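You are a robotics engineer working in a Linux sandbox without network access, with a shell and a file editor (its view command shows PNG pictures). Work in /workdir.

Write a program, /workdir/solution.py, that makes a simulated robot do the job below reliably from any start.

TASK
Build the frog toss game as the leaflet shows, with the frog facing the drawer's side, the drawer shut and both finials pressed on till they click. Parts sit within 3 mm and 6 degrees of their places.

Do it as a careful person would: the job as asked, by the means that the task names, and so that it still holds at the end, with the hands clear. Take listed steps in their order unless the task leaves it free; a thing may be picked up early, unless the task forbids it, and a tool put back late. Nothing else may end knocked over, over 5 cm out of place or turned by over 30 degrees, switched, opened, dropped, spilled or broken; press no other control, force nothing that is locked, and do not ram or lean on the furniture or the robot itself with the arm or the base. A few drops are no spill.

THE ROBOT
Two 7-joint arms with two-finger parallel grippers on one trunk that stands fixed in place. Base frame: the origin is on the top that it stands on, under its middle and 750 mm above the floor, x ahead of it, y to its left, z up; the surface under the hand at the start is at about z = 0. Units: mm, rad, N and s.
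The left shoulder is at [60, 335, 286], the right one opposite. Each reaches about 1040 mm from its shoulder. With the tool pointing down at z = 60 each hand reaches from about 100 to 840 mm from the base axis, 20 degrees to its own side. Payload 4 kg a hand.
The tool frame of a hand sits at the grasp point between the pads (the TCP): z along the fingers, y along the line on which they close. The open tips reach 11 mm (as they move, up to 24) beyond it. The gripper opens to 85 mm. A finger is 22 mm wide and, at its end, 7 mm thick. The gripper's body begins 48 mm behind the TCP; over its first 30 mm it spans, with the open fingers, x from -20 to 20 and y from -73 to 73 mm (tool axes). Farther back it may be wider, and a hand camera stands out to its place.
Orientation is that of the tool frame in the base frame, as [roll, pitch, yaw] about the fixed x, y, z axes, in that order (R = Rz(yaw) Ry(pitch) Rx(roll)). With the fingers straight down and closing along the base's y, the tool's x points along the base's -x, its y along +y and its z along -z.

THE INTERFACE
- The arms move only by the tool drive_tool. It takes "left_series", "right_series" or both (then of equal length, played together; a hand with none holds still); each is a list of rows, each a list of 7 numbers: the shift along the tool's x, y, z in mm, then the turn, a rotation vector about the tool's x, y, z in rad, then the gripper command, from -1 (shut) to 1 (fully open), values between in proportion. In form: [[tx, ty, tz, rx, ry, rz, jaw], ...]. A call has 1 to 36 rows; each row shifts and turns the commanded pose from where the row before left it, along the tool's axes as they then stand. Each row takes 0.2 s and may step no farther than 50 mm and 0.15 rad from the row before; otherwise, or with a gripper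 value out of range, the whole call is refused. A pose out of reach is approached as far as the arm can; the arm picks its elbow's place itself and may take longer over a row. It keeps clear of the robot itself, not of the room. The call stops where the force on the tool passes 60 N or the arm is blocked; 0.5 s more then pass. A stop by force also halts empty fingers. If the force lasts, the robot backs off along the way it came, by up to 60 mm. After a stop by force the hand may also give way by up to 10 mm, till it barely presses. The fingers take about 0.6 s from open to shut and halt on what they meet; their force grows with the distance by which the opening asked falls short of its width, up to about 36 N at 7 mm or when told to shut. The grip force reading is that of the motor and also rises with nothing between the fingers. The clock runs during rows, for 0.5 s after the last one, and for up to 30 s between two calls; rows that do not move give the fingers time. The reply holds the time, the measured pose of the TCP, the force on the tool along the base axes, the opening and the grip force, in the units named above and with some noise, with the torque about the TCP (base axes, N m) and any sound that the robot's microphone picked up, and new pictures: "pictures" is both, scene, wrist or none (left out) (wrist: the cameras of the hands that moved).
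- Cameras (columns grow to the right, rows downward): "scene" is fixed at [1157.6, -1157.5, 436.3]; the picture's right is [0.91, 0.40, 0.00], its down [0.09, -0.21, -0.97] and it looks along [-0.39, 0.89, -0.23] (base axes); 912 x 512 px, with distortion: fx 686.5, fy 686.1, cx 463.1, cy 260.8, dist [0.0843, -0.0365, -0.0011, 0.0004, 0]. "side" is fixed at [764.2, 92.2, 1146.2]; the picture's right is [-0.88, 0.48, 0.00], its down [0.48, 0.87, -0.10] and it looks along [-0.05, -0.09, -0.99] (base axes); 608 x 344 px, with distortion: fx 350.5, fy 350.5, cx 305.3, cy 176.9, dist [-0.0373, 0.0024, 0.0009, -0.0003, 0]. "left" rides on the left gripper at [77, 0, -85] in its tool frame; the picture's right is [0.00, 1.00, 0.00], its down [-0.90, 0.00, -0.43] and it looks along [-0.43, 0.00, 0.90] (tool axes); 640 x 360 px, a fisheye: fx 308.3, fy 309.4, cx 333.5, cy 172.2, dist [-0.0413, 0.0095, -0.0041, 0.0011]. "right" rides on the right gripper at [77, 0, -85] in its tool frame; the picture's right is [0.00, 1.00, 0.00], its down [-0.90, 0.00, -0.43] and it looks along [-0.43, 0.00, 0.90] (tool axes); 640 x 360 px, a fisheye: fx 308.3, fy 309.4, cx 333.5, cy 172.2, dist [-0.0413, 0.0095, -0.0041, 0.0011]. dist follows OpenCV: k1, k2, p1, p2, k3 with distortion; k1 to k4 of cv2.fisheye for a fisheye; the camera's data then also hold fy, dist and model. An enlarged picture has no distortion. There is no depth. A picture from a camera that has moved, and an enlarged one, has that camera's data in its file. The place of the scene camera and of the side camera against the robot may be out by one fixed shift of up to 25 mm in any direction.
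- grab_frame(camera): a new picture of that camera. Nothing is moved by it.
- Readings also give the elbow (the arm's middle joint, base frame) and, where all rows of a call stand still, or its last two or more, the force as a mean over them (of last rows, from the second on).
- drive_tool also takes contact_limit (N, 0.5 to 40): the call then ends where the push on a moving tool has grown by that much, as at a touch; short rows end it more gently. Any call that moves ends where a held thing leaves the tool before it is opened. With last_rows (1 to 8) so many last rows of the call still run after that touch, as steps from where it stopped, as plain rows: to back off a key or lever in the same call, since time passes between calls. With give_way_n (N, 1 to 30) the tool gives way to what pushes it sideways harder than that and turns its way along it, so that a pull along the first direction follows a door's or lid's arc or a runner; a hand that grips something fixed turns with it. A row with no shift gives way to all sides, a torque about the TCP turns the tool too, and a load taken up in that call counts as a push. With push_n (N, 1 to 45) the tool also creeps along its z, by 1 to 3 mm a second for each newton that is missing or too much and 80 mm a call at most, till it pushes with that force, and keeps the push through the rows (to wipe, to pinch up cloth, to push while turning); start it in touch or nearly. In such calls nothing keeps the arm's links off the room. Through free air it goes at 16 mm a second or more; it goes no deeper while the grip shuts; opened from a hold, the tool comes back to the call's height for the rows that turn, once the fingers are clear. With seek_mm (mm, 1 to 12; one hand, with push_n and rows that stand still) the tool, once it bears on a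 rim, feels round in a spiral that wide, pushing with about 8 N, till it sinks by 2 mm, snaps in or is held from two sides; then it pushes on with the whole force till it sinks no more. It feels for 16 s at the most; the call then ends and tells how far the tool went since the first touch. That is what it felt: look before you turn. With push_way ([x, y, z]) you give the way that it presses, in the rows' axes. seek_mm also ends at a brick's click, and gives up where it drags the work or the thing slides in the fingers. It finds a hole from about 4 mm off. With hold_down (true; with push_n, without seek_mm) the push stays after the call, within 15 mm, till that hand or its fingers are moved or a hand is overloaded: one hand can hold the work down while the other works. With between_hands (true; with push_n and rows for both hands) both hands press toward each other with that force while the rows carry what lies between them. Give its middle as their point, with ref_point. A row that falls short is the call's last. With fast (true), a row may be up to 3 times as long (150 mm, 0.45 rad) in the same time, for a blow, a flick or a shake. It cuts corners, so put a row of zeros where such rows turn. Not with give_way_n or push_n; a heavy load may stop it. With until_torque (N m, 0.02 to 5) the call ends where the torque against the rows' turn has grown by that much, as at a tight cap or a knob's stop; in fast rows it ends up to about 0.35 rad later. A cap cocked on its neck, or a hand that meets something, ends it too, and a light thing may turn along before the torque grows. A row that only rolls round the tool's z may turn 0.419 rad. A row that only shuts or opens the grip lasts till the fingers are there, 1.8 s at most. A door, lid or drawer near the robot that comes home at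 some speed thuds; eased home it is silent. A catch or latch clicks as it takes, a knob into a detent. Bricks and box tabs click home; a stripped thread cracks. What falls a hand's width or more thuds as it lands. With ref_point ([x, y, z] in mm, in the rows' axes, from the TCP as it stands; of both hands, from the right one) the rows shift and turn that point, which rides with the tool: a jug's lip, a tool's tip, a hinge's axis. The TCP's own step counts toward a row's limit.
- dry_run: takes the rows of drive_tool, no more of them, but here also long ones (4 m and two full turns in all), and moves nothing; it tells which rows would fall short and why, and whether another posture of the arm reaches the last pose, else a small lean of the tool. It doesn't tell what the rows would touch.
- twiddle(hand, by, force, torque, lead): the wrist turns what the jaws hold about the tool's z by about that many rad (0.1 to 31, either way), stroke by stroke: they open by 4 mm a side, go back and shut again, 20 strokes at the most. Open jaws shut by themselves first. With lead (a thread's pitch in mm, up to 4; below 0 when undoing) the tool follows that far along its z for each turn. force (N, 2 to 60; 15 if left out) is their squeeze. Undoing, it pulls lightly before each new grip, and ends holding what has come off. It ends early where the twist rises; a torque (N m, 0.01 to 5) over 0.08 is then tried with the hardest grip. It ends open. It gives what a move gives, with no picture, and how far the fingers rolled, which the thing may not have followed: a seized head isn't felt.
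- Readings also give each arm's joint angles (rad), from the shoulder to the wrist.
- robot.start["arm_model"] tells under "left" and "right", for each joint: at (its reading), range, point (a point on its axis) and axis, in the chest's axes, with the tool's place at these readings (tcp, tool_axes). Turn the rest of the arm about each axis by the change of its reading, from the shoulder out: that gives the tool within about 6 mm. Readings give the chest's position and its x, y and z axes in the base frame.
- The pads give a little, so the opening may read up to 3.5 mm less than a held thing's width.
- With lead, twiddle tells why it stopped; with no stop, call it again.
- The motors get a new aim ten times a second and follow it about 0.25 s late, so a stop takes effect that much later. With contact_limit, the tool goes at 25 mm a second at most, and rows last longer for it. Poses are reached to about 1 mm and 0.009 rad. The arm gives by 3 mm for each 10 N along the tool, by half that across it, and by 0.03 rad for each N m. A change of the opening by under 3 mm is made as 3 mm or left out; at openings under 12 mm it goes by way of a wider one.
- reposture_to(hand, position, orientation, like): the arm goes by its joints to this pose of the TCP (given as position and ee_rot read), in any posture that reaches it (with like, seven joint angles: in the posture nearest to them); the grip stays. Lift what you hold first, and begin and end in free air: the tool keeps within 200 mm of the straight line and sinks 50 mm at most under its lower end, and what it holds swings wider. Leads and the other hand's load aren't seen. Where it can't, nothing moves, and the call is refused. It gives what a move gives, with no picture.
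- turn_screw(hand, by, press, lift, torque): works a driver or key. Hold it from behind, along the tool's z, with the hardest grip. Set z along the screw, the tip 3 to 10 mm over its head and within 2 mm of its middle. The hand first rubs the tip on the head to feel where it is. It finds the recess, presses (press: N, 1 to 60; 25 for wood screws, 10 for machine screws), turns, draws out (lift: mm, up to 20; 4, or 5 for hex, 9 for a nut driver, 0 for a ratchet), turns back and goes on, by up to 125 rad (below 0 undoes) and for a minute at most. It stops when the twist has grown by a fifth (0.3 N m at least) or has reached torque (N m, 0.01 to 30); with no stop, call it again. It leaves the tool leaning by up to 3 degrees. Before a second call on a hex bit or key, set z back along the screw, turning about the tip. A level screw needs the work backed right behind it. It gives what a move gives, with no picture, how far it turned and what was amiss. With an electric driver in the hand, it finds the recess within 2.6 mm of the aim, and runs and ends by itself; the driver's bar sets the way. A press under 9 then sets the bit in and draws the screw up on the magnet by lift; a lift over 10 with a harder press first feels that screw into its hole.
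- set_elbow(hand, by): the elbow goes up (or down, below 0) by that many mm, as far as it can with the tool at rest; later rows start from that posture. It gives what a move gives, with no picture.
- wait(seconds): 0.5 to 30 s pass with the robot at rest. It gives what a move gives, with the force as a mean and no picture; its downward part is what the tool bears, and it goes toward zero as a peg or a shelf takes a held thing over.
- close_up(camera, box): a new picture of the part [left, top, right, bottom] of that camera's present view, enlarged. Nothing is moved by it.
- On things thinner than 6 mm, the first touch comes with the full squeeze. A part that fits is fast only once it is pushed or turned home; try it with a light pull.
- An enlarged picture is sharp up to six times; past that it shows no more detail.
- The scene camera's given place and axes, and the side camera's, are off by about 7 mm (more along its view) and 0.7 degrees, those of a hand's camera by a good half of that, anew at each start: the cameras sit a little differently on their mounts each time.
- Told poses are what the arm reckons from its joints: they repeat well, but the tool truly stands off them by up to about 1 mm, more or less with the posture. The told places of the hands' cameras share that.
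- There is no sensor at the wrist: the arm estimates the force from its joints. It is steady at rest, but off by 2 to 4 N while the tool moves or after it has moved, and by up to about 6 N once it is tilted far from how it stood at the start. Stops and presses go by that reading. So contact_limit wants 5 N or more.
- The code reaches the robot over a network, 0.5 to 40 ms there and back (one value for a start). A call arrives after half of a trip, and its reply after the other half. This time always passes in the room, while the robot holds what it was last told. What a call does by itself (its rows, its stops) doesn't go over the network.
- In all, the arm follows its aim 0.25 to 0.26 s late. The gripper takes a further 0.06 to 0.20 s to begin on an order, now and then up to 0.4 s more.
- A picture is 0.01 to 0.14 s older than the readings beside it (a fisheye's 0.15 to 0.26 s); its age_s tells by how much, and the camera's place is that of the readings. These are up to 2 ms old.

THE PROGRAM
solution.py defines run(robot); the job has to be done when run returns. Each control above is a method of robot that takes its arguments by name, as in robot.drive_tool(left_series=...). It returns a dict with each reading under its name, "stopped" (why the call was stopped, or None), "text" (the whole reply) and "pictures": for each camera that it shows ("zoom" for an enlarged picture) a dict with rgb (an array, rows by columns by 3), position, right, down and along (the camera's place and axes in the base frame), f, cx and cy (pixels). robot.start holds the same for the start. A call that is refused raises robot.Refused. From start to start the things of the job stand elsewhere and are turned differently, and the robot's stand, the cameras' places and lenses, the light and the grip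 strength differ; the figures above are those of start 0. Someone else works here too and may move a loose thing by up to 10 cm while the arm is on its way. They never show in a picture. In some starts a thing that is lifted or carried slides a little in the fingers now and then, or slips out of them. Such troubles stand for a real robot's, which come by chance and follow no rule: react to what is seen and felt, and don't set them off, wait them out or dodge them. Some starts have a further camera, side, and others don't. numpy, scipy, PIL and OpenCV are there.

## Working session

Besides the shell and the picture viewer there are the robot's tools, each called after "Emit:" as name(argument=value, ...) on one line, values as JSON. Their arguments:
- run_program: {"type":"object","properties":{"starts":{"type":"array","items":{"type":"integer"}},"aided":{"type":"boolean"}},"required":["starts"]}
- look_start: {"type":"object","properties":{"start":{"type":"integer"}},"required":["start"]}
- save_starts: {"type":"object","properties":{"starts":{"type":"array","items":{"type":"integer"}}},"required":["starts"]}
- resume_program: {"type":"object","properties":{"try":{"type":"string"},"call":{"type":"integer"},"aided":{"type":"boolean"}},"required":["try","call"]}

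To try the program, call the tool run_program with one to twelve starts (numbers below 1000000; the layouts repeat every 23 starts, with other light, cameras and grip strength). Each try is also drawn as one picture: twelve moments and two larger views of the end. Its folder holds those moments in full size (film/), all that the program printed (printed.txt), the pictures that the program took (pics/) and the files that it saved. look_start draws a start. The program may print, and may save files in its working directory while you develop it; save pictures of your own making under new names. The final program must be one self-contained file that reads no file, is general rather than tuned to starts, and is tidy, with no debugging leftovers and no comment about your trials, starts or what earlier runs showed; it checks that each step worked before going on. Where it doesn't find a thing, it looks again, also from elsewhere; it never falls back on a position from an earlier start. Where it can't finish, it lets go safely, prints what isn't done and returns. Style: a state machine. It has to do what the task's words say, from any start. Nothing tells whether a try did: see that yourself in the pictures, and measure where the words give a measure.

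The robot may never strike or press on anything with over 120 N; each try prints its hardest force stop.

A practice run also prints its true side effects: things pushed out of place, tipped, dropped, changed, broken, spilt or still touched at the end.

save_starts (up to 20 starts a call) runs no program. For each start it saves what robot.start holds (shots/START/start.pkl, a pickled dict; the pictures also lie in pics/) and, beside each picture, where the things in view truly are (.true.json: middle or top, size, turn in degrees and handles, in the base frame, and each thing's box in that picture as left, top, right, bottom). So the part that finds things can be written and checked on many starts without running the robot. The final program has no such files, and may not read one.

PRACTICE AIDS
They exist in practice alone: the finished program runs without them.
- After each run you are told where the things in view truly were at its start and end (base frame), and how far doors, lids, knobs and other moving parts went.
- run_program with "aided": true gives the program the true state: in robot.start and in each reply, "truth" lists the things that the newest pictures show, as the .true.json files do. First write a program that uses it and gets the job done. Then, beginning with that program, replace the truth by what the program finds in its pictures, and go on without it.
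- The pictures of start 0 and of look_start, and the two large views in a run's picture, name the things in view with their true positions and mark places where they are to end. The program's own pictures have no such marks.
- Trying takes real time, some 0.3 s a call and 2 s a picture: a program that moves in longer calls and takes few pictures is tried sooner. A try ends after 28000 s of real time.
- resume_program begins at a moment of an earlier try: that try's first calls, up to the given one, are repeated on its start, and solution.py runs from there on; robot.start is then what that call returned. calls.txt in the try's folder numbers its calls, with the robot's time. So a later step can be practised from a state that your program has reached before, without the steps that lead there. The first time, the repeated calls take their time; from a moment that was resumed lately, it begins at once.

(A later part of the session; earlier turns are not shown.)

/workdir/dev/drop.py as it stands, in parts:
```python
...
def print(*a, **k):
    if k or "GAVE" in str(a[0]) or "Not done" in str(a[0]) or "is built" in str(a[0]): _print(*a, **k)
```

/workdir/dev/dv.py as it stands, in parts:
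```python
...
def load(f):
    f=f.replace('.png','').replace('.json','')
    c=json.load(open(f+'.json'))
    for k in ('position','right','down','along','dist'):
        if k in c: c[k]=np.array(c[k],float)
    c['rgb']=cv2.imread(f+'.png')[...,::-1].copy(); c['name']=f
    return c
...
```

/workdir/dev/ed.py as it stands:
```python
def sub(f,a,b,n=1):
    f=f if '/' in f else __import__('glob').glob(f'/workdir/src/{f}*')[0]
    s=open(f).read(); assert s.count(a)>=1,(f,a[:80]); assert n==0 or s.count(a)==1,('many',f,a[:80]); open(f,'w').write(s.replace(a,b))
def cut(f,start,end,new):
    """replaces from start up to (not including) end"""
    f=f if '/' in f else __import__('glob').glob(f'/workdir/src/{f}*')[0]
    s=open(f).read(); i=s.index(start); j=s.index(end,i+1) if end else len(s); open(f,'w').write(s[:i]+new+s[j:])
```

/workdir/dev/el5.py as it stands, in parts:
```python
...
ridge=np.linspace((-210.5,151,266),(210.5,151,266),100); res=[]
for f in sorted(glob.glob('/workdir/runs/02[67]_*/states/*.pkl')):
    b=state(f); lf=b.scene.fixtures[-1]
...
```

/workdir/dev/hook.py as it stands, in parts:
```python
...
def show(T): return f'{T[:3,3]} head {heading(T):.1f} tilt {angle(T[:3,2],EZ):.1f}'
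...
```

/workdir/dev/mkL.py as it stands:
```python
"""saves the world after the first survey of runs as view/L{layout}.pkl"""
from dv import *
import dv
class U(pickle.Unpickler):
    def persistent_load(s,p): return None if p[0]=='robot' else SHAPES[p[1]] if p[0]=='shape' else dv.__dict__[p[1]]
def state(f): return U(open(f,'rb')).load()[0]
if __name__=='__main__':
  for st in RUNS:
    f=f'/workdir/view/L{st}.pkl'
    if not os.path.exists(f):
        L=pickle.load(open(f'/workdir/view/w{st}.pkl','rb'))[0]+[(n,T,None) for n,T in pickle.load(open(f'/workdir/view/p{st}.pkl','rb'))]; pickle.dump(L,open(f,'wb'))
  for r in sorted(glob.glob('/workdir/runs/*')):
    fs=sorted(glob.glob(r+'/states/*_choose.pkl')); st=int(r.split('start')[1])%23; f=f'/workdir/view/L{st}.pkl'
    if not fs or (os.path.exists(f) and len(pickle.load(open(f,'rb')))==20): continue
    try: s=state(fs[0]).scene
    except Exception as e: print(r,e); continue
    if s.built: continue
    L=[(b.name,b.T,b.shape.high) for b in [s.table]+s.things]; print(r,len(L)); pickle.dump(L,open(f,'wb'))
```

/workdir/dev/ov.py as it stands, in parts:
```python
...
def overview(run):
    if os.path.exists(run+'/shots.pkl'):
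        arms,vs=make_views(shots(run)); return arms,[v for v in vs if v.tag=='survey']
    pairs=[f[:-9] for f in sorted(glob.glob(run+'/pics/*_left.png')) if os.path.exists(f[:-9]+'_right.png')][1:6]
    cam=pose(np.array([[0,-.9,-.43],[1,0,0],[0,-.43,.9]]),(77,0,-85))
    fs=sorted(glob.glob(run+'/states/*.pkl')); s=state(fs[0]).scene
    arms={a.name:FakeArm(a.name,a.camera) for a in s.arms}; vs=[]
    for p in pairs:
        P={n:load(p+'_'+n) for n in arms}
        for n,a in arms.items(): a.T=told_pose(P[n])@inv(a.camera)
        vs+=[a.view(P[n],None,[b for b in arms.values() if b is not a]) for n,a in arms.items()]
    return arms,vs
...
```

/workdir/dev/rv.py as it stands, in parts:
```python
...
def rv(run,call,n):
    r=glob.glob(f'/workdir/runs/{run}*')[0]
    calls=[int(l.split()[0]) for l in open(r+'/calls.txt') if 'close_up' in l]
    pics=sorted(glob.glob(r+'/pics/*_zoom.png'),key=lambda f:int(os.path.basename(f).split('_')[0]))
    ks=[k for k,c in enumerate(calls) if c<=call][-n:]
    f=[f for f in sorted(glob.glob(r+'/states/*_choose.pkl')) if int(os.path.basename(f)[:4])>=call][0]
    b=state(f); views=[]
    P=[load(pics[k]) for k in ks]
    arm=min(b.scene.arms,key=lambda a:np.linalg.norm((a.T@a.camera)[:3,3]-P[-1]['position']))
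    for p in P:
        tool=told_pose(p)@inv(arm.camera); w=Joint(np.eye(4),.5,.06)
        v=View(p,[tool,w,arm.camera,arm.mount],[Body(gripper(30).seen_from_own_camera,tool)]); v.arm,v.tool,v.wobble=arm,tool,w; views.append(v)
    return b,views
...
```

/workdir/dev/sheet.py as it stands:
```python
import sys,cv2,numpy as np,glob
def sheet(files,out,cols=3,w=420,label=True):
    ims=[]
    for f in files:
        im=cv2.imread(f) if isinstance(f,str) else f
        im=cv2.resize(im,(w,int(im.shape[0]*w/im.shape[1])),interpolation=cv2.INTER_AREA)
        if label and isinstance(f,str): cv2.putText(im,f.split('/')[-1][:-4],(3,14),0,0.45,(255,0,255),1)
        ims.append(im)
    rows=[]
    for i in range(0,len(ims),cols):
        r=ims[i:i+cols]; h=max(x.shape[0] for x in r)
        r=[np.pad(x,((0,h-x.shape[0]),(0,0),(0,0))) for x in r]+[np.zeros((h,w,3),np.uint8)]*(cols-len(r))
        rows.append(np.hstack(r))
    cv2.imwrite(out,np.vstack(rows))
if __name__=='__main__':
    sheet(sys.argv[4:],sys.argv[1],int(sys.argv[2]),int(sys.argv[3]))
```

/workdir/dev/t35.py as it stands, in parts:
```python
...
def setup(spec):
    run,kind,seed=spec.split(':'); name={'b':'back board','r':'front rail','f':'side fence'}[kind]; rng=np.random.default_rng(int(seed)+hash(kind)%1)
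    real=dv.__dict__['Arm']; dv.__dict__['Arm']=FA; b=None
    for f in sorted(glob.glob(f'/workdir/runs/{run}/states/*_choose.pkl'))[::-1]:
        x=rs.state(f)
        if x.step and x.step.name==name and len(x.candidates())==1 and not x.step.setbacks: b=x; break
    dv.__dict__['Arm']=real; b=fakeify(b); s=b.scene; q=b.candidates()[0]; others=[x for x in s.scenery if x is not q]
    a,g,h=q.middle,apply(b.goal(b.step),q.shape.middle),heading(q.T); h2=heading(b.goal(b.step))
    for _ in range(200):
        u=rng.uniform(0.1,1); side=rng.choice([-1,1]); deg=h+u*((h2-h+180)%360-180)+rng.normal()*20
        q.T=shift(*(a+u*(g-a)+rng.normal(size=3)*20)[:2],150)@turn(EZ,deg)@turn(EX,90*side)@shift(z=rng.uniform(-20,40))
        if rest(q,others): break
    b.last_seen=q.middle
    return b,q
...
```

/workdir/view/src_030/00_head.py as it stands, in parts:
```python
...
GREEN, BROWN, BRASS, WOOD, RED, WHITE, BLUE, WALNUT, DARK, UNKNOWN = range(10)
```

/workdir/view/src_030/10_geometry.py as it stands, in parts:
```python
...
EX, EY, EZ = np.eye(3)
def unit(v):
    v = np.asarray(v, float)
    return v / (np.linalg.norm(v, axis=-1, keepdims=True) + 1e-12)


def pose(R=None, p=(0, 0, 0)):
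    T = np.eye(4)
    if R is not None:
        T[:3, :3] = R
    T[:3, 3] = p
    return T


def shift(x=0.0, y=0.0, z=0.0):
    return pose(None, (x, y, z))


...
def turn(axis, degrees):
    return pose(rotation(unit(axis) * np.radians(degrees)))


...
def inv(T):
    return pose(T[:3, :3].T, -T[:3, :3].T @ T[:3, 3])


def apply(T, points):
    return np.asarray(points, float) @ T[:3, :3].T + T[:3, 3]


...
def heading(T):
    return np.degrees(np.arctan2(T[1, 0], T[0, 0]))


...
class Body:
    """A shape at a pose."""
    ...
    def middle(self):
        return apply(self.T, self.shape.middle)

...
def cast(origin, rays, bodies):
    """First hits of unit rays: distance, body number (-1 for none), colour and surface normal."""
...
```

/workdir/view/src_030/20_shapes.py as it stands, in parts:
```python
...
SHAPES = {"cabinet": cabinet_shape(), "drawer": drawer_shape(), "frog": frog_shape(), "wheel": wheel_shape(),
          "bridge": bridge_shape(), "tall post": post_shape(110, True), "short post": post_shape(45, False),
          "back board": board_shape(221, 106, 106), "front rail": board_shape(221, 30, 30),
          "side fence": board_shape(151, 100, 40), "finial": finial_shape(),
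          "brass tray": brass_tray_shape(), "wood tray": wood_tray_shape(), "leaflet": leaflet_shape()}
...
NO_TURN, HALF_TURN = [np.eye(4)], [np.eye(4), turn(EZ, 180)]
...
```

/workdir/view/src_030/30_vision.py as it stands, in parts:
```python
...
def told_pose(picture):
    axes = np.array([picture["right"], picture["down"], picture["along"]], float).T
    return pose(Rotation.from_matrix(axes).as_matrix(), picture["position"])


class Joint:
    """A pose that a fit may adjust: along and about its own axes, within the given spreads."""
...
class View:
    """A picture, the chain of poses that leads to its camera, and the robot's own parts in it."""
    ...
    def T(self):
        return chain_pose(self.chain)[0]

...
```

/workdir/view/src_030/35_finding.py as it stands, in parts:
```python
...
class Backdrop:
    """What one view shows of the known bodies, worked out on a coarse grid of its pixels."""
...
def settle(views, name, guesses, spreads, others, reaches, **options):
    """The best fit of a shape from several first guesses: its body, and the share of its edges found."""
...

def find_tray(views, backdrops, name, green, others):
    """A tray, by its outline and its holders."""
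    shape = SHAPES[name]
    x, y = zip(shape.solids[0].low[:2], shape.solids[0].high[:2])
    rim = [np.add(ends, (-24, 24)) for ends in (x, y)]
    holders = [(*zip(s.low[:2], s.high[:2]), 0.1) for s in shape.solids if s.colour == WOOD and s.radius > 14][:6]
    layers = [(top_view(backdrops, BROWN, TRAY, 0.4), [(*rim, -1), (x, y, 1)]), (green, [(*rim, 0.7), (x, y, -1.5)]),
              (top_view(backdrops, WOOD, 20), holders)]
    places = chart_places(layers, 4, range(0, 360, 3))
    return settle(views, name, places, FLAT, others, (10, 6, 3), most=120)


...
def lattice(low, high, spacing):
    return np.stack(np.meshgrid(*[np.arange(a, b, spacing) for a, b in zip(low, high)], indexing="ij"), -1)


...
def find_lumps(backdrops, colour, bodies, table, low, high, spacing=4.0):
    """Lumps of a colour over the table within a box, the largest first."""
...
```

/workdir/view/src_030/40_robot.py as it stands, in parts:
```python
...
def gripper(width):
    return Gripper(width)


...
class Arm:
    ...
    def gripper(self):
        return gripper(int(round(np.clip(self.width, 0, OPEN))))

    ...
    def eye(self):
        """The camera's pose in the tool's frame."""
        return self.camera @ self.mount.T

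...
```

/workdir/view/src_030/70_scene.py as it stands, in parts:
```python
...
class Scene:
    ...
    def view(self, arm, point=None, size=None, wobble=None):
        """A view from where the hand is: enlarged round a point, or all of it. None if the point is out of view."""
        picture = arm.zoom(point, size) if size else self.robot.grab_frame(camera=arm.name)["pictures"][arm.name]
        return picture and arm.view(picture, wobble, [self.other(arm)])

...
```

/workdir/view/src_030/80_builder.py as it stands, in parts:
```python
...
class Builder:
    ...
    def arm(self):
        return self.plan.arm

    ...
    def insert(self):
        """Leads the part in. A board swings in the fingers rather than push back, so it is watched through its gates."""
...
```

View /workdir/view/a.png

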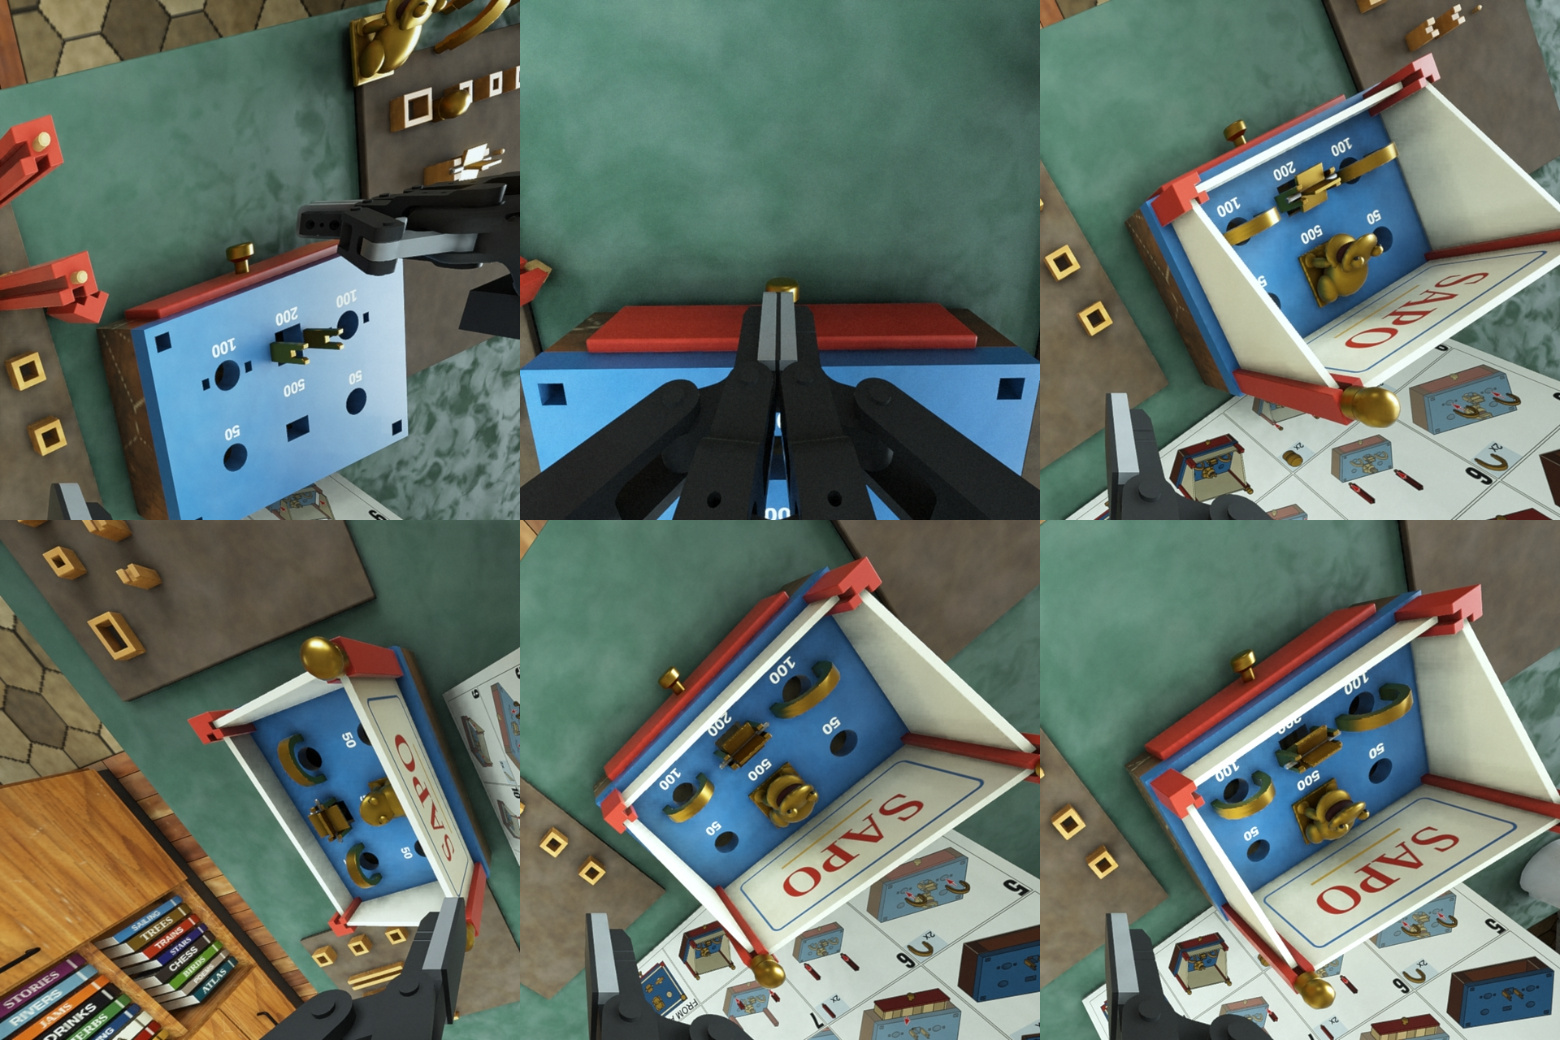

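```bash
cd /workdir/dev && cat > wv.py <<'E'
"""wide views (grab_frame) of a run up to a call"""
from mkL import *
import dv
dv.log=lambda *a:None
def wv(run,call,n):
    r=glob.glob(f'/workdir/runs/{run}')[0]
    pics=sorted([f for f in glob.glob(r+'/pics/*.png') if f.endswith(('left.png','right.png'))],key=lambda f:int(os.path.basename(f).split('_')[0]))
    names=set(pics); single=[f for f in pics if not (f.replace('left','right') in names and f.replace('right','left') in names)]
    calls=[int(l.split()[0]) for l in open(r+'/calls.txt') if 'grab_frame' in l]
    assert len(calls)==len(single),(len(calls),len(single))
    ks=[k for k,c in enumerate(calls) if c<=call][-n:]
    f=[f for f in sorted(glob.glob(r+'/states/*.pkl')) if int(os.path.basename(f)[:4])<=call][-1]
    b=state(f); views=[]
    for k in ks:
        p=load(single[k]); arm=b.scene.arms['right' in os.path.basename(single[k])]
        tool=told_pose(p)@inv(arm.camera); w=Joint(np.eye(4),.5,.06)
        v=View(p,[tool,w,arm.camera,arm.mount],[Body(gripper(30).seen_from_own_camera,tool)]); v.arm,v.tool,v.wobble=arm,tool,w; views.append(v)
    return b,views
if __name__=='__main__':
    b,views=wv(sys.argv[1],int(sys.argv[2]),4)
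    ims=[v.rgb[...,::-1] for v in views]
    cv2.imwrite('/workdir/view/a.png',np.vstack([np.hstack(ims[:2]),np.hstack(ims[2:])]))
E
python3 wv.py 029_start50 167
```

```text
(no output)
```

View /workdir/view/a.png

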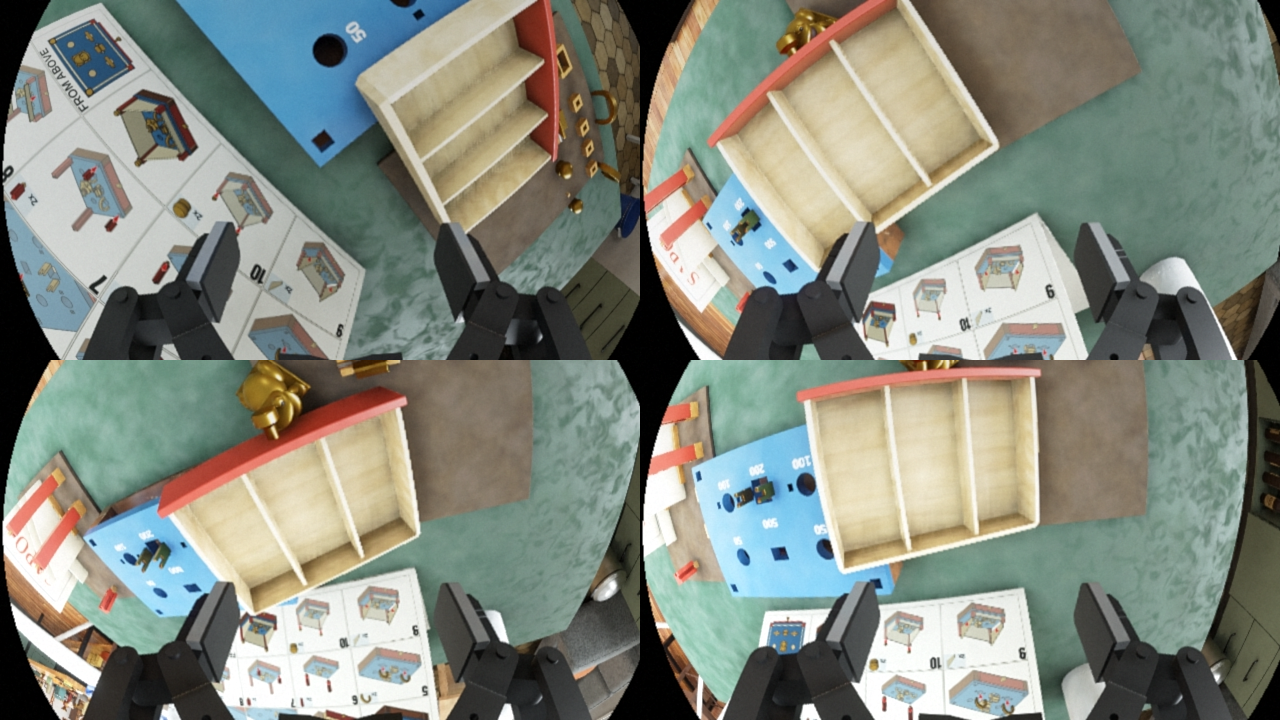

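```bash
cd /workdir && python3 - <<'E'
import sys; sys.path.insert(0,'dev')
from ed import *
sub('35','''def find_tray(''','''def find_leaning_drawer(views, backdrops, table, others):
    """The drawer where it doesn't lie flat, by the red lump of its front."""
    guesses = []
    for lump in find_lumps(backdrops, RED, others, table, (150, -750, 2), (950, 750, 190), 6.0)[:3]:
        along = np.linalg.svd(lump.points - lump.points.mean(0), full_matrices=False)[2][0]
        across = unit(np.cross(EZ, along))
        front = pose(np.c_[along, across, np.cross(along, across)], lump.points.mean(0))
        guesses += [front @ flip @ turn(EX, degrees) @ shift(0, 4, -22) for flip in HALF_TURN for degrees in range(-45, 46, 15)]
    return settle(views, "drawer", guesses, (10, 8), others, (16, 10, 6, 3, 2), most=120) if guesses else (None, 0)


def find_tray(''')
E
cd dev; cat > t37.py <<'E'
from wv import *
import time
for call in (167,417,449,502,587):
    b,views=wv('029_start50',call,5); s=b.scene; t=time.time()
    bd=[Backdrop(v,s.things) for v in views]
    d,sh=find_leaning_drawer(views,bd,s.table,s.scenery)
    print(call,d and show(d.T),round(sh,2),round(time.time()-t),[(l.middle.round(),len(l.points),round(l.size)) for l in find_lumps(bd, RED, s.scenery, s.table, (150, -750, 2), (950, 750, 190), 6.0)])
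E
python3 t37.py; cd ..; sed -n 1,413p src/60_grasps.py
```

```text
167 [ 545.03 -202.18   52.26] rot [-33.31 -41.04 -57.25] head -56.79 tilt 50.49 0.3 8 [(array([ 522., -189.,   77.]), 724, 183), (array([486., -78., 152.]), 9, 33), (array([534., -72., 152.]), 5, 23)]
417 [531.34 -53.43 139.48] rot [ 48.73  27.89 -60.28] head -51.66 tilt 53.34 0.4 6 [(array([510., -54., 167.]), 140, 79), (array([519., 372., 128.]), 102, 204), (array([447., -51., 167.]), 63, 81)]
449 [ 578.23 -177.45   76.93] rot [-18.93 -70.65   2.65] head 32.19 tilt 73.13 0.27 7 [(array([ 561., -192.,  101.]), 421, 219), (array([522., -72., 155.]), 14, 48), (array([ 495., -162.,  152.]), 9, 31)]
502 [ 536.57 -163.67   36.8 ] rot [ 21.44  14.44 -90.6 ] head -91.12 tilt 23.19 0.29 6 [(array([ 537., -168.,   62.]), 171, 163), (array([ 546., -249.,  173.]), 9, 37)]
587 [ 526.39 -191.9    24.31] rot [ 15.75 -19.16  87.23] head 88.85 tilt 22.44 0.48 6 [(array([ 543., -186.,   53.]), 117, 131), (array([531., -69., 107.]), 74, 84)]


# --------------------------------------------------------------------------------------
# Grasps, and plans that take a part to its place or to a better rest on the table
# --------------------------------------------------------------------------------------

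MOST_LEAN = 72.0      # degrees between the fingers and straight down; a board's faces may be taken from the side as well


def pinches(name):
    """Where the fingers may take a part: point, line of closing, width, how far the tips may reach
    past the point, and a cost."""
    if name == "drawer":
        return [((0, y, 24), EX, 70, (10,), cost) for y, cost in ((28, 0), (40, 1))]
    if name == "frog":
        return [((0, -12, 30), EX, 34, (9, 5), 0), ((0, 9, 9), EX, 46, (7.5, 3), 0.6), ((0, 0, -5), EX, 24, (3, 6), 4),
                ((0, 0, -5), EY, 16, (3, 6), 4)] + [((15 * s, 0, 1.5), EY, 52, (4, 10), 3) for s in SIDES]
    if name == "wheel":
        across = [turn(EX, a)[:3, 1] for a in range(0, 180, 10)]
        return ([((0, 0, 0), axis, round(np.ptp(SHAPES[name].vertices @ axis)), (14, 10), 0) for axis in across]
                + [(turn(EX, a)[:3, 2] * 10, turn(EX, a)[:3, 1], 3, (5,), 6) for a in (0, 90, 180, 270)])
    if name == "bridge":
        found = [((0, y, 7), EX, 51, (6, 3.5), 1.5 + abs(y) / 5) for y in (0, -3, 3)]
        found += [((22 * s, 0, 4), EX, 7, (4, 1), 4) for s in SIDES]
        for degrees in (0, -45, 45, -90, 90):
            outward = turn(EY, degrees)[:3, 2]
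            found.append((22 * outward + 12 * EZ, EY, 12, (12, 7), abs(degrees) / 55))
            found += [(20 * outward + 12 * EZ, outward, 11, (4, 1), 5)] * (abs(degrees) < 90)
        return found
    if name == "finial":
        return [((0, 0, 13.5), turn(EZ, a)[:3, 0], 24, (11, 8, 5.5), 0) for a in range(0, 180, 15)]
    if "post" in name:
        heights = ((92, 0), (76, 1), (55, 2), (103, 3), (34, 4), (12, 5)) if name == "tall post" else ((33, 0), (23, 0.5), (9, 2))
        found = [((0, 0, z), axis, 22, (16, 10, 5.5, 1, -3), cost) for axis in (EX, EY) for z, cost in heights]
        if name == "short post":
            found += [((0, 0, 15), EZ, 60, (6, 2), 4)] + [((0, 0, -8), axis, 12, (5, 1), 5) for axis in (EX, EY)]
        return found
    half, slope = SHAPES[name].high[0], 0.397 * (name == "side fence")
    top = lambda x: SHAPES[name].high[2] - slope * (x + half)
    bites, along = (9.5, 6) if name == "front rail" else (24, 12, 7), [x for x in (0, -30, 30, -50, 50, -80, 80) if abs(x) < half - 25]
    found = [((x, 0, top(x) - 8), EY, BOARD, bites, abs(x) / 40) for x in along]
    # A board that has fallen is taken anywhere along its rim, or across its edges
    rim = [(x, 8) for x in along] + [(s * (half - 8), z) for s in SIDES for z in np.linspace(8, top(s * half) - 8, 3)]
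    found += [((x, 0, z), EY, BOARD, (10, 4), 12) for x, z in rim]
    return found + [((x, 0, top(x) / 2), turn(EY, 27 * slope)[:3, 2], round(top(x - 11)), (0, -2), 15 - abs(x) / 20)
                    for x in along if top(x - 11) < OPEN - 9]


class Grasps:
    """All the grasps of one kind of part: tool poses in the part's frame, widths, pinched points and costs."""

    def __init__(self, name):
        self.shape, rows = SHAPES[name], []
        for point, axis, width, bites, cost in pinches(name):
            first = -EZ if abs(axis[2]) < 0.01 else unit(np.cross(axis, EX if abs(axis[0]) < 0.5 else EY))
            for degrees, sign, (k, bite), aside in itertools.product(range(0, 360, 10), SIDES, enumerate(bites), (0, -4, 4)):
                z, y = turn(axis, degrees)[:3, :3] @ first, sign * axis
                x = np.cross(y, z)
                tool = pose(np.c_[x, y, z], point - z * (finger_tip(width) - bite) + x * aside)
                rows.append((tool, width, point, cost + 0.5 * k + abs(aside) / 6))
        self.tools, self.widths, self.points, self.costs = (np.array(column) for column in zip(*rows))
        self.fits = functools.lru_cache(maxsize=None)(self.fits)

    def fits(self, k):
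        """Whether the open hand gets there without touching the part."""
        spheres = spread(backed(self.tools[k], (0, 8, 16, 30)), gripper(self.widths[k] + 8).fine)
        return gaps(spheres, [Body(self.shape, np.eye(4))], 3, table=False).min() > 1.8


grasps_of = functools.lru_cache(maxsize=None)(Grasps)


def backed(T, distances):
    return np.array([T @ shift(z=-d) for d in distances])


def awkwardness(side, tools, widths):
    """A cost for each tool pose; infinite where the arm can't take it or the hand would meet the table."""
    cost, (x, y, z, height) = np.full(len(tools), np.inf), tools[:, 2].T
    lean = np.degrees(np.arccos(np.clip(-z, -1, 1)))
    tips = height + z * finger_tip(widths) - 11 * np.abs(x) - (widths / 2 + 11) * np.abs(y)
    from_other_arm = np.linalg.norm((wrist_of(tools) - shoulder_of(-side))[:, :2], axis=1)
    upright = lean < MOST_LEAN + 25 * (widths == BOARD)
    near = np.flatnonzero(upright & (tips > 1) & (height + 100 * x - 82 * z > 3) & (from_other_arm > 250))
    joints, _, slack = posture(side, tools[near])
    slack = np.minimum(slack, posture(side, tools[near] @ shift(z=-STANDOFF))[2])
    cost[near] = np.where(slack > 0.03, (lean[near] / 28) ** 2 + 2 * np.maximum(np.abs(joints[:, 6]) - 1.8, 0)
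                          + 5 * np.maximum(0.3 - slack, 0) + np.maximum(-side * tools[near, 1, 3] - 120, 0) / 40, np.inf)
    return cost


def placing_cost(side, target, came_from, grasps, index=slice(None)):
    """The awkwardness of some grasps with the part at a target; the arm has to reach where it comes from as well."""
    costs = awkwardness(side, target @ grasps.tools[index], grasps.widths[index])
    usable = np.flatnonzero(np.isfinite(costs))
    costs[usable[posture(side, moved(target, came_from) @ grasps.tools[index][usable])[2] < 0.03]] = np.inf
    return costs


def room(side, tool, width, bodies, came_from=None):
    """How the hand fits at a pose and on its way in: the opening to use, and a cost that is infinite if it doesn't."""
    poses = backed(tool, np.r_[7:40:8, 50, STANDOFF])
    if came_from is not None:
        poses = np.concatenate([poses, [moved(tool, came_from * share) for share in np.linspace(0.1, 1, 8)]])
    if gaps(limb_spheres(side, posture(side, poses[::3])[1], poses[::3]), bodies, 26).min() > 25:
        for extra, margin, cost in ((16, 3.5, 0), (9, 2.5, 0.8), (8, 1.0, 2)):
            opening = int(min(max(width, 7) + extra, OPEN))
            hands = np.vstack([gripper(opening).fine, gripper(width).fine[::3]])
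            if all(gaps(spread(some, hands), bodies, margin + 1).min() > margin for some in (tool, poses)):
                return opening, cost
    return None, np.inf


class Plan:
    """A part, the arm and grasp that take it, and the pose that it is to get."""

    def __init__(self, arm, part, tool, width, point, opening, target, release, final, cost=0.0):
        self.arm, self.part, self.tool, self.width, self.point = arm, part, tool, width, point
        self.opening, self.target, self.release, self.final, self.cost = opening, target, release, final, cost
        self.symmetry = np.eye(4)     # the turn of the part against its place that doesn't show
        self.failures, self.cabinet_checked = 0, False


def distrust(barred, side, tools):
    """A cost for tool poses that are like those which have failed."""
    return sum(3 * np.exp(-(((tools - T)[..., :3, :] * [60, 60, 60, 1] / 35) ** 2).sum((-1, -2))) for s, T in barred if s == side)


def best_plan(arms, parts, targets, bodies, came_from, final, barred=()):
    """The cheapest way to take one of the parts to one of the targets (pose, cost), or None."""
    options = []
    for arm, part in itertools.product(arms, parts):
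        grasps = grasps_of(part.name)
        taking = grasps.costs + awkwardness(arm.side, part.T @ grasps.tools, grasps.widths)
        taking += distrust(barred, arm.side, part.T @ grasps.tools)
        usable = np.flatnonzero(np.isfinite(taking))
        for target, extra in targets:
            costs = taking[usable] + extra + 1.2 * placing_cost(arm.side, target, came_from, grasps, usable)
            options += [(costs[i], arm, part, usable[i], target) for i in np.flatnonzero(np.isfinite(costs))]
    options.sort(key=lambda option: option[0])

    @functools.lru_cache(maxsize=None)
    def room_to_take(arm, part, k):
        grasps, others = grasps_of(part.name), [b for b in bodies if b is not part]
        return room(arm.side, part.T @ grasps.tools[k], grasps.widths[k], others, 40 * EZ) if grasps.fits(k) else (0, np.inf)

    best, least, tried = None, np.inf, 0
    for cost, arm, part, k, target in options:
        if cost >= least or tried > 400:
            break
        opening, taking = room_to_take(arm, part, k)
        if cost + taking < least:
            grasps, others, tried = grasps_of(part.name), [b for b in bodies if b is not part], tried + 1
            release, placing = room(arm.side, target @ grasps.tools[k], grasps.widths[k], others, came_from)
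            if cost + taking + placing < least:
                least = cost + taking + placing
                best = Plan(arm, part, grasps.tools[k], grasps.widths[k], grasps.points[k], opening, target, release, final, least)
    log("plan", best and (best.arm.name, best.part.name, best.point, best.width, best.opening, best.release, "lean", round(angle((best.part.T @ best.tool)[:3, 2], -EZ)), round(angle((best.target @ best.tool)[:3, 2], -EZ))), round(least, 2), len(options), tried)  # dev
    return best


# For each kind, the directions in its own frame that point up when it rests on the table, and a cost
RESTS = {"frog": [((0, 0.41, 0.91), 0), ((0, -0.41, 0.91), 0), ((0.57, 0, 0.82), 1), ((-0.57, 0, 0.82), 1),
                  ((0, 0.96, 0.26), 6), ((0.98, 0.04, -0.19), 8), ((-0.98, 0.04, -0.19), 8)],
         "bridge": [(EZ, 0), (EY, 9), (-EY, 9)],
         "finial": [(EZ, 0)] + [(turn(EZ, a)[:3, :3] @ (0.99, 0, 0.11), 6) for a in range(0, 360, 30)],
         "short post": [(EZ, 0)] + [(s * axis, 6) for axis in (EX, EY) for s in SIDES],
         "tall post": [(s * axis, 0) for axis in (EX, EY) for s in SIDES]}


def resting(name, up, spot, degrees):
    """The pose of a part that rests at a spot."""
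    shape, T = SHAPES[name], turn(EZ, degrees) @ aligning(up, EZ)
    return moved(T, spot - np.r_[apply(T, shape.middle)[:2], apply(T, shape.vertices)[:, 2].min()])


def free_spots(table, bodies, near, count):
    """Bare spots of the table and the trays, those with much room, within easy reach and near some points first."""
    spots = lattice((280, -620, 0), (760, 621, 1), 20.0).reshape(-1, 3)
    spots = spots[within(table, spots, 60)]
    level = np.ones(len(spots), bool)
    for tray in (body for body in bodies if body.name in HOLDERS):
        slab, local = tray.shape.solids[0], apply(inv(tray.T), spots)
        outside = np.maximum(slab.low - local, local - slab.high)[:, :2].max(1)
        spots[outside < 0, 2] = TRAY
        level &= np.abs(outside) > 40
    bodies = [Body(Shape(b.shape.solids[1:], 1e3), b.T) if b.name in HOLDERS else b for b in bodies]
    free = np.min([gaps(spheres_at(spots + z * EZ), bodies, 130, table=False) + z / 2 for z in (3, 30, 60)], axis=0)
    from_base = np.linalg.norm(np.abs(spots) - shoulder_of(1) * [1, 1, 0], axis=1)
    cost = np.mean([np.linalg.norm(spots - p, axis=1) for p in near], axis=0) / 6 - free + np.maximum(np.abs(from_base - 480) - 70, 0) / 2
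    chosen = []
    for k in np.argsort(cost):
        if level[k] and free[k] > 45 and len(chosen) < count and all(np.linalg.norm(spots[k] - spot) > 120 for spot in chosen):
            chosen.append(spots[k])
    return chosen


def rest_targets(arms, part, spots, goals, bodies, came_from):
    """Poses in which to put a part down, each with a cost for taking it on from there to a goal."""
    grasps, targets = grasps_of(part.name), []
    placing = {arm: np.array([building_costs(arm, grasps, [goal], came_from) for goal in goals]) for arm in arms}

    @functools.lru_cache(maxsize=None)
    def has_room(arm, k):
        tool = goals[placing[arm][:, k].argmin()] @ grasps.tools[k]
        return grasps.fits(k) and np.isfinite(room(arm.side, tool, grasps.widths[k], bodies, came_from)[1])

    def onward(arm, T):
        usable = np.flatnonzero(np.isfinite(placing[arm].min(0)))
        costs = placing[arm][:, usable].min(0) + awkwardness(arm.side, T @ grasps.tools[usable], grasps.widths[usable])
        return next((costs[i] for i in np.argsort(costs)[:np.isfinite(costs).sum()] if has_room(arm, usable[i])), 25)

    rests = RESTS[part.name] + [(part.T[2, :3], 30)]     # as a last resort it is put down as it is, and left to topple
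    for (up, cost), (k, spot), degrees in itertools.product(rests, enumerate(spots), range(0, 360, 45)):
        T = resting(part.name, up, spot, degrees)
        cost += k + min(onward(arm, T) for arm in arms) + 6 * sum(angle(up, before) < 10 for before in part.rests)
        targets.append((T, cost))
        if part.name == "finial" and up[2] < 0.5:     # the fingers may need room under it
            targets.append((moved(T, 4.5 * EZ), cost + 3))
    return targets


def rest_plan(arms, part, spots, bodies, barred, goals, came_from):
    """A plan to put a part down so that it can be taken from there to one of the goals; failing that, so that
    it can be stood up from there; failing that, anyhow. Or None."""
    others, plans = [body for body in bodies if body is not part], []
    upright = [resting(part.name, RESTS[part.name][0][0], spot, degrees) for spot in spots for degrees in range(0, 360, 90)]
    for goals, came_from, extra in ((goals, came_from, 0), (upright, 30 * EZ, 8)):
        targets = rest_targets(arms, part, spots, goals, others, came_from) if goals else []
        for _ in range(8):
            plan = best_plan(arms, [part], [(T, cost + extra) for T, cost in targets], bodies, 30 * EZ, False, barred)
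            if not plan or (plan.cost > 25 + extra and plans):
                break
            if best_plan(arms, [Body(part.shape, plan.target, part.name)], [(goal, 0) for goal in goals], others, came_from, True):
                return plan
            plans.append(plan)
            targets = [(T, cost) for T, cost in targets if (apart(T, plan.target) > np.array([20, 50])).any()]
    return plans[0] if plans else None


def building_costs(arm, grasps, goals, came_from):
    """For each grasp: what it costs to take the part to the handiest of the goals with it."""
    return grasps.costs + np.min([placing_cost(arm.side, goal, came_from, grasps) for goal in goals], axis=0)


def lifting_plan(arms, board, goals, bodies, came_from, barred):
    """A plan to lift a board anyhow and to hand it over, if can be to a hand that can build it in. Or None."""
    plans = []
    for giver, taker in (arms, arms[::-1]):
        plan = best_plan([giver], [board], [(moved(board.T, 40 * EZ), 0)], bodies, 10 * EZ, False, barred)
        if plan:
            plan.cost += min(building_costs(taker, grasps_of(board.name), goals, came_from).min(), 15)
            plans.append(plan)
    return min(plans, key=lambda plan: plan.cost, default=None)


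def presentations(giver, taker, goals, came_from):
    """Poses for a hand that holds up a board, so that the other can take it (to one of the goals, if any), the best first."""
    board, grasps = giver.load, grasps_of(giver.load.name)
    costs = building_costs(taker, grasps, goals, came_from) if goals else np.where(grasps.costs > 10, 0, np.inf)
    for back in (0, 80, 160, HAND):     # the hands have to stay apart all along
        apart_by = np.linalg.norm(apply(giver.grip, grasps.tools[:, :3] @ (0, 0, -back, 1)) + back * EZ, axis=1)
        costs[apart_by < 55 + 0.75 * back] = np.inf
    usable = np.flatnonzero(np.isfinite(costs) & (grasps.widths == BOARD))
    usable = [k for k in usable[::len(usable) // 150 + 1] if grasps.fits(k)]
    poses = np.array([shift(x, y, 320) @ turn(EZ, swing) @ turn(EX, -giver.side * lean) @ turn(EZ, roll) @ DOWN
                      @ shift(*-apply(giver.grip, board.shape.middle)) for x in (420, 520) for y in (0, -90, 90)
                      for swing in (0, -35, 35) for lean in (20, 40, 55, 70) for roll in range(0, 360, 30)])

    def effort(arm, tools, width):
        crowding = np.maximum(200 - arm.side * wrist_of(tools)[:, 1], 0) / 30
        return awkwardness(arm.side, tools, width) + crowding

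    holding = effort(giver, poses, giver.width)
    poses, holding = poses[np.isfinite(holding)], holding[np.isfinite(holding)]
    total = holding + [(costs[usable] + effort(taker, T @ giver.grip @ grasps.tools[usable], BOARD)).min(initial=np.inf) for T in poses]
    return poses[np.argsort(total)[:np.isfinite(total).sum()]]


def takeover_plan(arm, board, other_tool, other_width, goals, bodies, came_from):
    """A plan to take a board from the other hand, well away from that hand, and on to one of the goals.
    With no goals, it is taken so that it can be handed back by its upper edge."""
    bodies = bodies + [Body(gripper(int(other_width)).shape, other_tool @ shift(*offset)) for offset in corners(20, 20, 0)[::2]]
    bodies.append(Body(Shape([lathe([(100, -HAND - 45), (100, -140)], UNKNOWN)], 1e3), other_tool))
    if goals:
        return best_plan([arm], [board], [(goal, 0) for goal in goals], bodies, came_from, True)
    upper_edge = Body(Shape([box(board.shape.high[0] - 25, 3, (10, 160), UNKNOWN)], 1e3), board.T)
    return best_plan([arm], [board], [(board.T, 0)], bodies + [upper_edge], 0 * EZ, False)


def easiest_touch(arms, part, options, bodies):
    """For the shut fingers: an arm, and the easiest of some lists of poses that lead up to a part and then push it. Or None."""
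    others = [body for body in bodies if body is not part]
    costs = {(arm, k): awkwardness(arm.side, np.array(poses), 0).max() + np.dot(apart(arm.T, poses[0]), (1 / 250, 1 / 90))
             for arm in arms for k, poses in enumerate(options)}
    for arm, k in sorted((option for option in costs if np.isfinite(costs[option])), key=costs.get):
        if all(room(arm.side, T, 0, others if n else bodies)[0] for n, T in enumerate(options[k])):
            return arm, options[k]
    return None


def can_take(arms, part, T, bodies):
    """Whether a hand has ample room to take the part if it lies at T. At a flat board's edges it never has much."""
    grasps = grasps_of(part.name)
    for arm in arms:
        costs = awkwardness(arm.side, T @ grasps.tools, grasps.widths)
        easiest = [k for k in np.argsort(costs)[:min(np.isfinite(costs).sum(), 400)] if grasps.fits(k)]
        for k in {(*grasps.points[k], grasps.widths[k]): k for k in easiest[::-1]}.values():
            if room(arm.side, T @ grasps.tools[k], grasps.widths[k], bodies)[1] < (3 if part.name in BOARDS else 1):
                return True
    return False


def helpful_slides(arms, part, others, table):
    """Free ways to slide a part: first those after which it can be taken, then those that at least give it more room."""
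    outline = apply(part.T, scattered(part.shape.marks, 80)) + 3 * EZ
    leeway, free = min(gaps(spheres_at(outline), others, 2, table=False).min(), 1) - 1, []
    for length, degrees in itertools.product((30, 50, 75, 110, 160), range(0, 360, 15)):
        slide = length * turn(EZ, degrees)[:3, 0]
        swept = spheres_at(np.linspace(outline, outline + slide, length // 4).reshape(-1, 3))
        if within(table, part.middle + slide, 70) and gaps(swept, others, 2, table=False).min() > leeway:
            free.append(slide)
            if all(can_take(arms, part, moved(part.T, share * slide), others) for share in (0.7, 1)):
                yield slide

    def room_after(slide):
        return gaps(spheres_at(outline + slide + 50 * EZ), others, 50, table=False).min()

    yield from sorted((slide for slide in free if room_after(slide) > room_after(0) + 12), key=room_after, reverse=True)


def drag_plan(arms, part, bodies, table):
    """How a fingertip on the part's top slides it to a better place: an arm and its poses. Or None."""
    eye, reach = part.middle + 3000 * EZ, part.shape.radius * (EX + EY)
    rays = unit(lattice(part.middle - reach, part.middle + reach + EZ, 3.0).reshape(-1, 3) - eye)
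    hits = eye + rays * cast(eye, rays, [part])[0][:, None]
    hits = hits[hits[:, 2] > -20]
    top = hits[hits[:, 2] > hits[:, 2].max() - (15 if part.name in BOARDS else 4)]
    tips = scattered(top[np.argsort(np.linalg.norm(top - hits.mean(0), axis=1))[:150]], 3, 18)
    tools = [shift(*tip + 6 * EZ) @ turn(EZ, degrees) @ turn(EY, lean) @ DOWN @ shift(z=-finger_tip(0) - abs(lean) / 5)
             for tip in tips for degrees in range(0, 360, 30) for lean in (0, -14, 14, -28, 28)]
    for slide in itertools.islice(helpful_slides(arms, part, [body for body in bodies if body is not part], table), 12):
        for first in range(0, len(tools), 60):
            touch = easiest_touch(arms, part, [[moved(tool, share * slide) for share in np.linspace(0, 1, 9)]
                                               for tool in tools[first:first + 60]], bodies)
            if touch:
                return touch
    return None


CABINET_GRASP = shift(0, 1, 79.5) @ DOWN     # through the frog's and the wheel's holes

# Where the hand is, in the cabinet's frame, when it brings a large part, and how far it reaches at that height
FARTHEST = {"drawer": [(0, -240, 660)], "back board": [(0, 81, 610)], "side fence": [(-116, 0, 615), (116, 0, 615)]}


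def beyond_reach(side, spots, reach):
    """By how much these spots of the table are too far or too near for a hand that points down."""
    distance = np.linalg.norm(spots - shoulder_of(side)[:2], axis=-1)
    return np.maximum(distance - reach, 315 - distance)


def cabinet_places(cabinet, table, bodies, cost_of_moving):
    """Places with room for building and for the drawer's way in, the best first, each with the things in the way."""
    grid = lattice((380, -200, -180), (640, 201, 180), 10.0).reshape(-1, 3)
    grid = np.vstack([(*cabinet.T[:2, 3], heading(cabinet.T)), grid])
    c, s = np.cos(np.radians(grid[:, 2])), np.sin(np.radians(grid[:, 2]))
    swing = np.abs((grid[:, 2] - heading(cabinet.T) + 180) % 360 - 180)
    cost = (np.linalg.norm(grid[:, :2] - cabinet.T[:2, 3], axis=1) / 10 + swing / 12 + np.abs(grid[:, 1]) / 10
            + np.maximum(np.abs(grid[:, 0] - 470) - 40, 0) / 4)
    cost[1:] += cost_of_moving
    for x, y in corners(130, 95, 0)[::2, :2]:
        cost[~within(table, grid[:, :2] + np.c_[c * x - s * y, s * x + c * y], 15)] = np.inf
    for body in bodies:     # a large part has to be put in by a hand that can fetch it
        sides = [side for side in SIDES if beyond_reach(side, apply(body.T, (0, 28, 0))[:2], 675) <= 0] or SIDES
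        for x, y, reach in FARTHEST.get(body.name, ()):
            spots = grid[:, :2] + np.c_[c * x - s * y, s * x + c * y]
            cost += np.clip(2 * np.min([beyond_reach(side, spots, reach) for side in sides], axis=0), 0, 100)
    in_the_way = {}
    for body in bodies:
        marks = apply(body.T, cover(body.shape.solids, 16, 0)[:, :3])
        marks = marks[np.unique(np.c_[np.rint(marks[:, :2] / 8), marks[:, 2] > TRAY + 1.5], axis=0, return_index=True)[1]]
        marks, live = marks[marks[:, 2] < 150], np.flatnonzero(np.isfinite(cost))
        offset = (marks[None, :, :2] - grid[live, None, :2]).astype(np.float32)
        x = np.abs(offset[..., 0] * c[live, None] + offset[..., 1] * s[live, None])
        y = offset[..., 1] * c[live, None] - offset[..., 0] * s[live, None]
        gap = np.maximum(x - 130, np.abs(y) - 95)
        lane = np.maximum(x - 105, np.abs(y + 190) - 95)[:, (marks[:, 2] > TRAY + 1.5) | (body.name not in HOLDERS)].min(1, initial=99)
        near = np.minimum(gap.min(1), 99 if body.name == "drawer" else lane)
        cost[live] += np.maximum(30 - near, 0) / 5 + np.maximum(70 - gap[:, marks[:, 2] > 100].min(1, initial=99), 0) / 8
        in_the_way[body] = set(live[near < 10])
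        cost[live[near < 10]] += 60 if body.name in SMALL_PARTS else np.inf
    return [(shift(*grid[k, :2]) @ turn(EZ, grid[k, 2]), [b for b in bodies if k in in_the_way[b]])
            for k in np.argsort(cost)[:300] if np.isfinite(cost[k])]


def cabinet_plan(arms, cabinet, place, bodies, barred):
    """A plan to shift the cabinet, and the poses that it passes, as low as its way allows; or None."""
    outline, start = cover(cabinet.shape.solids[:3], 10, 0), cabinet.T
    tools = [(arm, CABINET_GRASP @ flip) for arm in arms for flip in HALF_TURN]
    vias = [place[:3, 3], start[:3, 3]] + list(lattice((440, -80, 0), (660, 81, 1), 70.0).reshape(-1, 3))
    for height, via in itertools.product((16, 42, 68, 160), [None] + vias):
        stops = [start, place] if via is None else [start, pose(start[:3, :3], via), pose(place[:3, :3], via), place]
        stops = [moved(T, (height - T[2, 3]) * EZ) for T in stops]
        way = np.concatenate([Leg(A, B).samples(10, 4) for A, B in zip(stops, stops[1:])])
        reach = min(gaps(spread(T, outline), bodies, 9, table=False).min() for T in (stops[0], stops[-1]))
        if reach > 2 and all(gaps(spread(some, outline), bodies, 9, table=False).min() > min(6, reach - 0.5)
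                             for some in (way[::5], way)):
            costs = [awkwardness(arm.side, way @ tool, 53).max() + distrust(barred, arm.side, start @ tool) for arm, tool in tools]
            if np.isfinite(min(costs)):
                arm, tool = tools[int(np.argmin(costs))]
                return Plan(arm, cabinet, tool, 53, np.array([0, 1, 62.0]), 57, place, 57, False), stops
    return None
```

```bash
cd /workdir && grep -n "^def \|^class " src/10_geometry.py | cut -c1-110 && grep -n -A14 "^def cast" src/10_geometry.py | head -18 && grep -n -A6 "^def apply" src/10_geometry.py && python3 - <<'E'
import sys; sys.path.insert(0,'dev')
from ed import *
cut('35','def find_leaning_drawer','def find_tray(','''def find_fallen_drawer(views, T, others):
    """The drawer after a fall from the pose T. At each spot below, it is tried with the tilt that lets it lie lowest."""
    shape, guesses = SHAPES["drawer"], []
    underside, middle = lattice((-100, 0, 0), (101, 151, 1), 12.5).reshape(-1, 3) - shape.middle, apply(T, shape.middle) * [1, 1, 0]
    eye, ground = middle + 1e5 * EZ, middle + lattice((-240, -240, 0), (241, 241, 1), 4.0).reshape(-1, 3)
    heights = (eye[2] - cast(eye, unit(ground - eye), others)[0]).reshape(121, 121)
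    tilts = [turn(EZ, heading(T)) @ turn(EX, a) @ turn(EY, b) for a, b in itertools.product(range(-44, 45, 4), repeat=2)]
    for offset in lattice((-60, -60, 0), (61, 61, 1), 24.0).reshape(-1, 3):
        points = np.array([apply(tilt, underside) for tilt in tilts]) + offset
        cells = np.rint(points[..., :2] / 4).astype(int) + 60
        rises = (heights[cells[..., 0], cells[..., 1]].clip(0) - points[..., 2]).max(1)
        guesses.append(shift(*middle + offset + rises.min() * EZ) @ tilts[rises.argmin()] @ shift(*-shape.middle))
    drawer = settle(views, "drawer", guesses, (12, 8), others, (18, 12, 7, 3), most=90)[0]
    return settle(views, "drawer", [drawer.T], (4, 3), others, (5, 3, 2))


''')
E
cd dev; cat > t37.py <<'E'
from wv import *
import time,rs
b0=state(sorted(glob.glob('/workdir/runs/029_start50/states/0152_dropped*'))[0]); T=b0.plan.part.T; print(show(T))
for call in (167,417,449,502,587):
    b,views=wv('029_start50',call,5); s=b.scene; t=time.time()
    d,sh=find_fallen_drawer(views,T,s.scenery)
    print(call,d and show(d.T),round(sh,2),round(time.time()-t))
E
python3 t37.py
```

```text
10:def unit(v):
15:def pose(R=None, p=(0, 0, 0)):
23:def shift(x=0.0, y=0.0, z=0.0):
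27:def rotation(vector):
31:def turn(axis, degrees):
35:def rotvec(R):
39:def inv(T):
43:def apply(T, points):
47:def moved(T, vector):
52:def heading(T):
56:def angle(a, b):
60:def apart(A, B):
65:def between(A, B, share):
70:def aligning(a, b):
78:class Solid:
98:def corners(x, y, z):
104:def box(x, y, z, colour, at=np.eye(4)):
108:def peg(x, y, bottom, top, chamfer, colour, at=np.eye(4)):
115:def lathe(profile, colour, at=np.eye(4), sides=24):
122:def ellipsoid(radii, colour, at=np.eye(4), count=70):
129:class Shape:
170:class Body:
186:def cast(origin, rays, bodies):
186:def cast(origin, rays, bodies):
187-    """First hits of unit rays: distance, body number (-1 for none), colour and surface normal."""
188-    count = len(rays)
189-    distance, which = np.full(count, 1e5), np.full(count, -1)
190-    colour, normal = np.full(count, UNKNOWN), np.zeros((count, 3))
191-    for number, body in enumerate(bodies):
192-        shape, R = body.shape, body.T[:3, :3]
193-        to = body.middle - origin
194-        index = np.flatnonzero(to @ to - np.maximum(rays @ to, 0) ** 2 < shape.radius ** 2)
195-        if not len(index):
196-            continue
197-        start, local = (origin - body.T[:3, 3]) @ R, rays[index] @ R
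198-        to = shape.middles - start
199-        passes = (to * to).sum(1)[:, None] - np.maximum(to @ local.T, 0) ** 2 < shape.radii[:, None] ** 2
200-        for k in np.flatnonzero(passes.any(1)):
43:def apply(T, points):
44-    return np.asarray(points, float) @ T[:3, :3].T + T[:3, 3]
45-
46-
47-def moved(T, vector):
48-    """The pose T, shifted along the base's axes."""
49-    return pose(T[:3, :3], T[:3, 3] + vector)Traceback (most recent call last):
  File "/workdir/dev/t37.py", line 3, in <module>
    b0=state(sorted(glob.glob('/workdir/runs/029_start50/states/0152_dropped*'))[0]); T=b0.plan.part.T; print(show(T))
             ~~~~~~~~~~~~~~~~~~~~~~~~~~~~~~~~~~~~~~~~~~~~~~~~~~~~~~~~~~~~~~~~~~~^^^
IndexError: list index out of range
```

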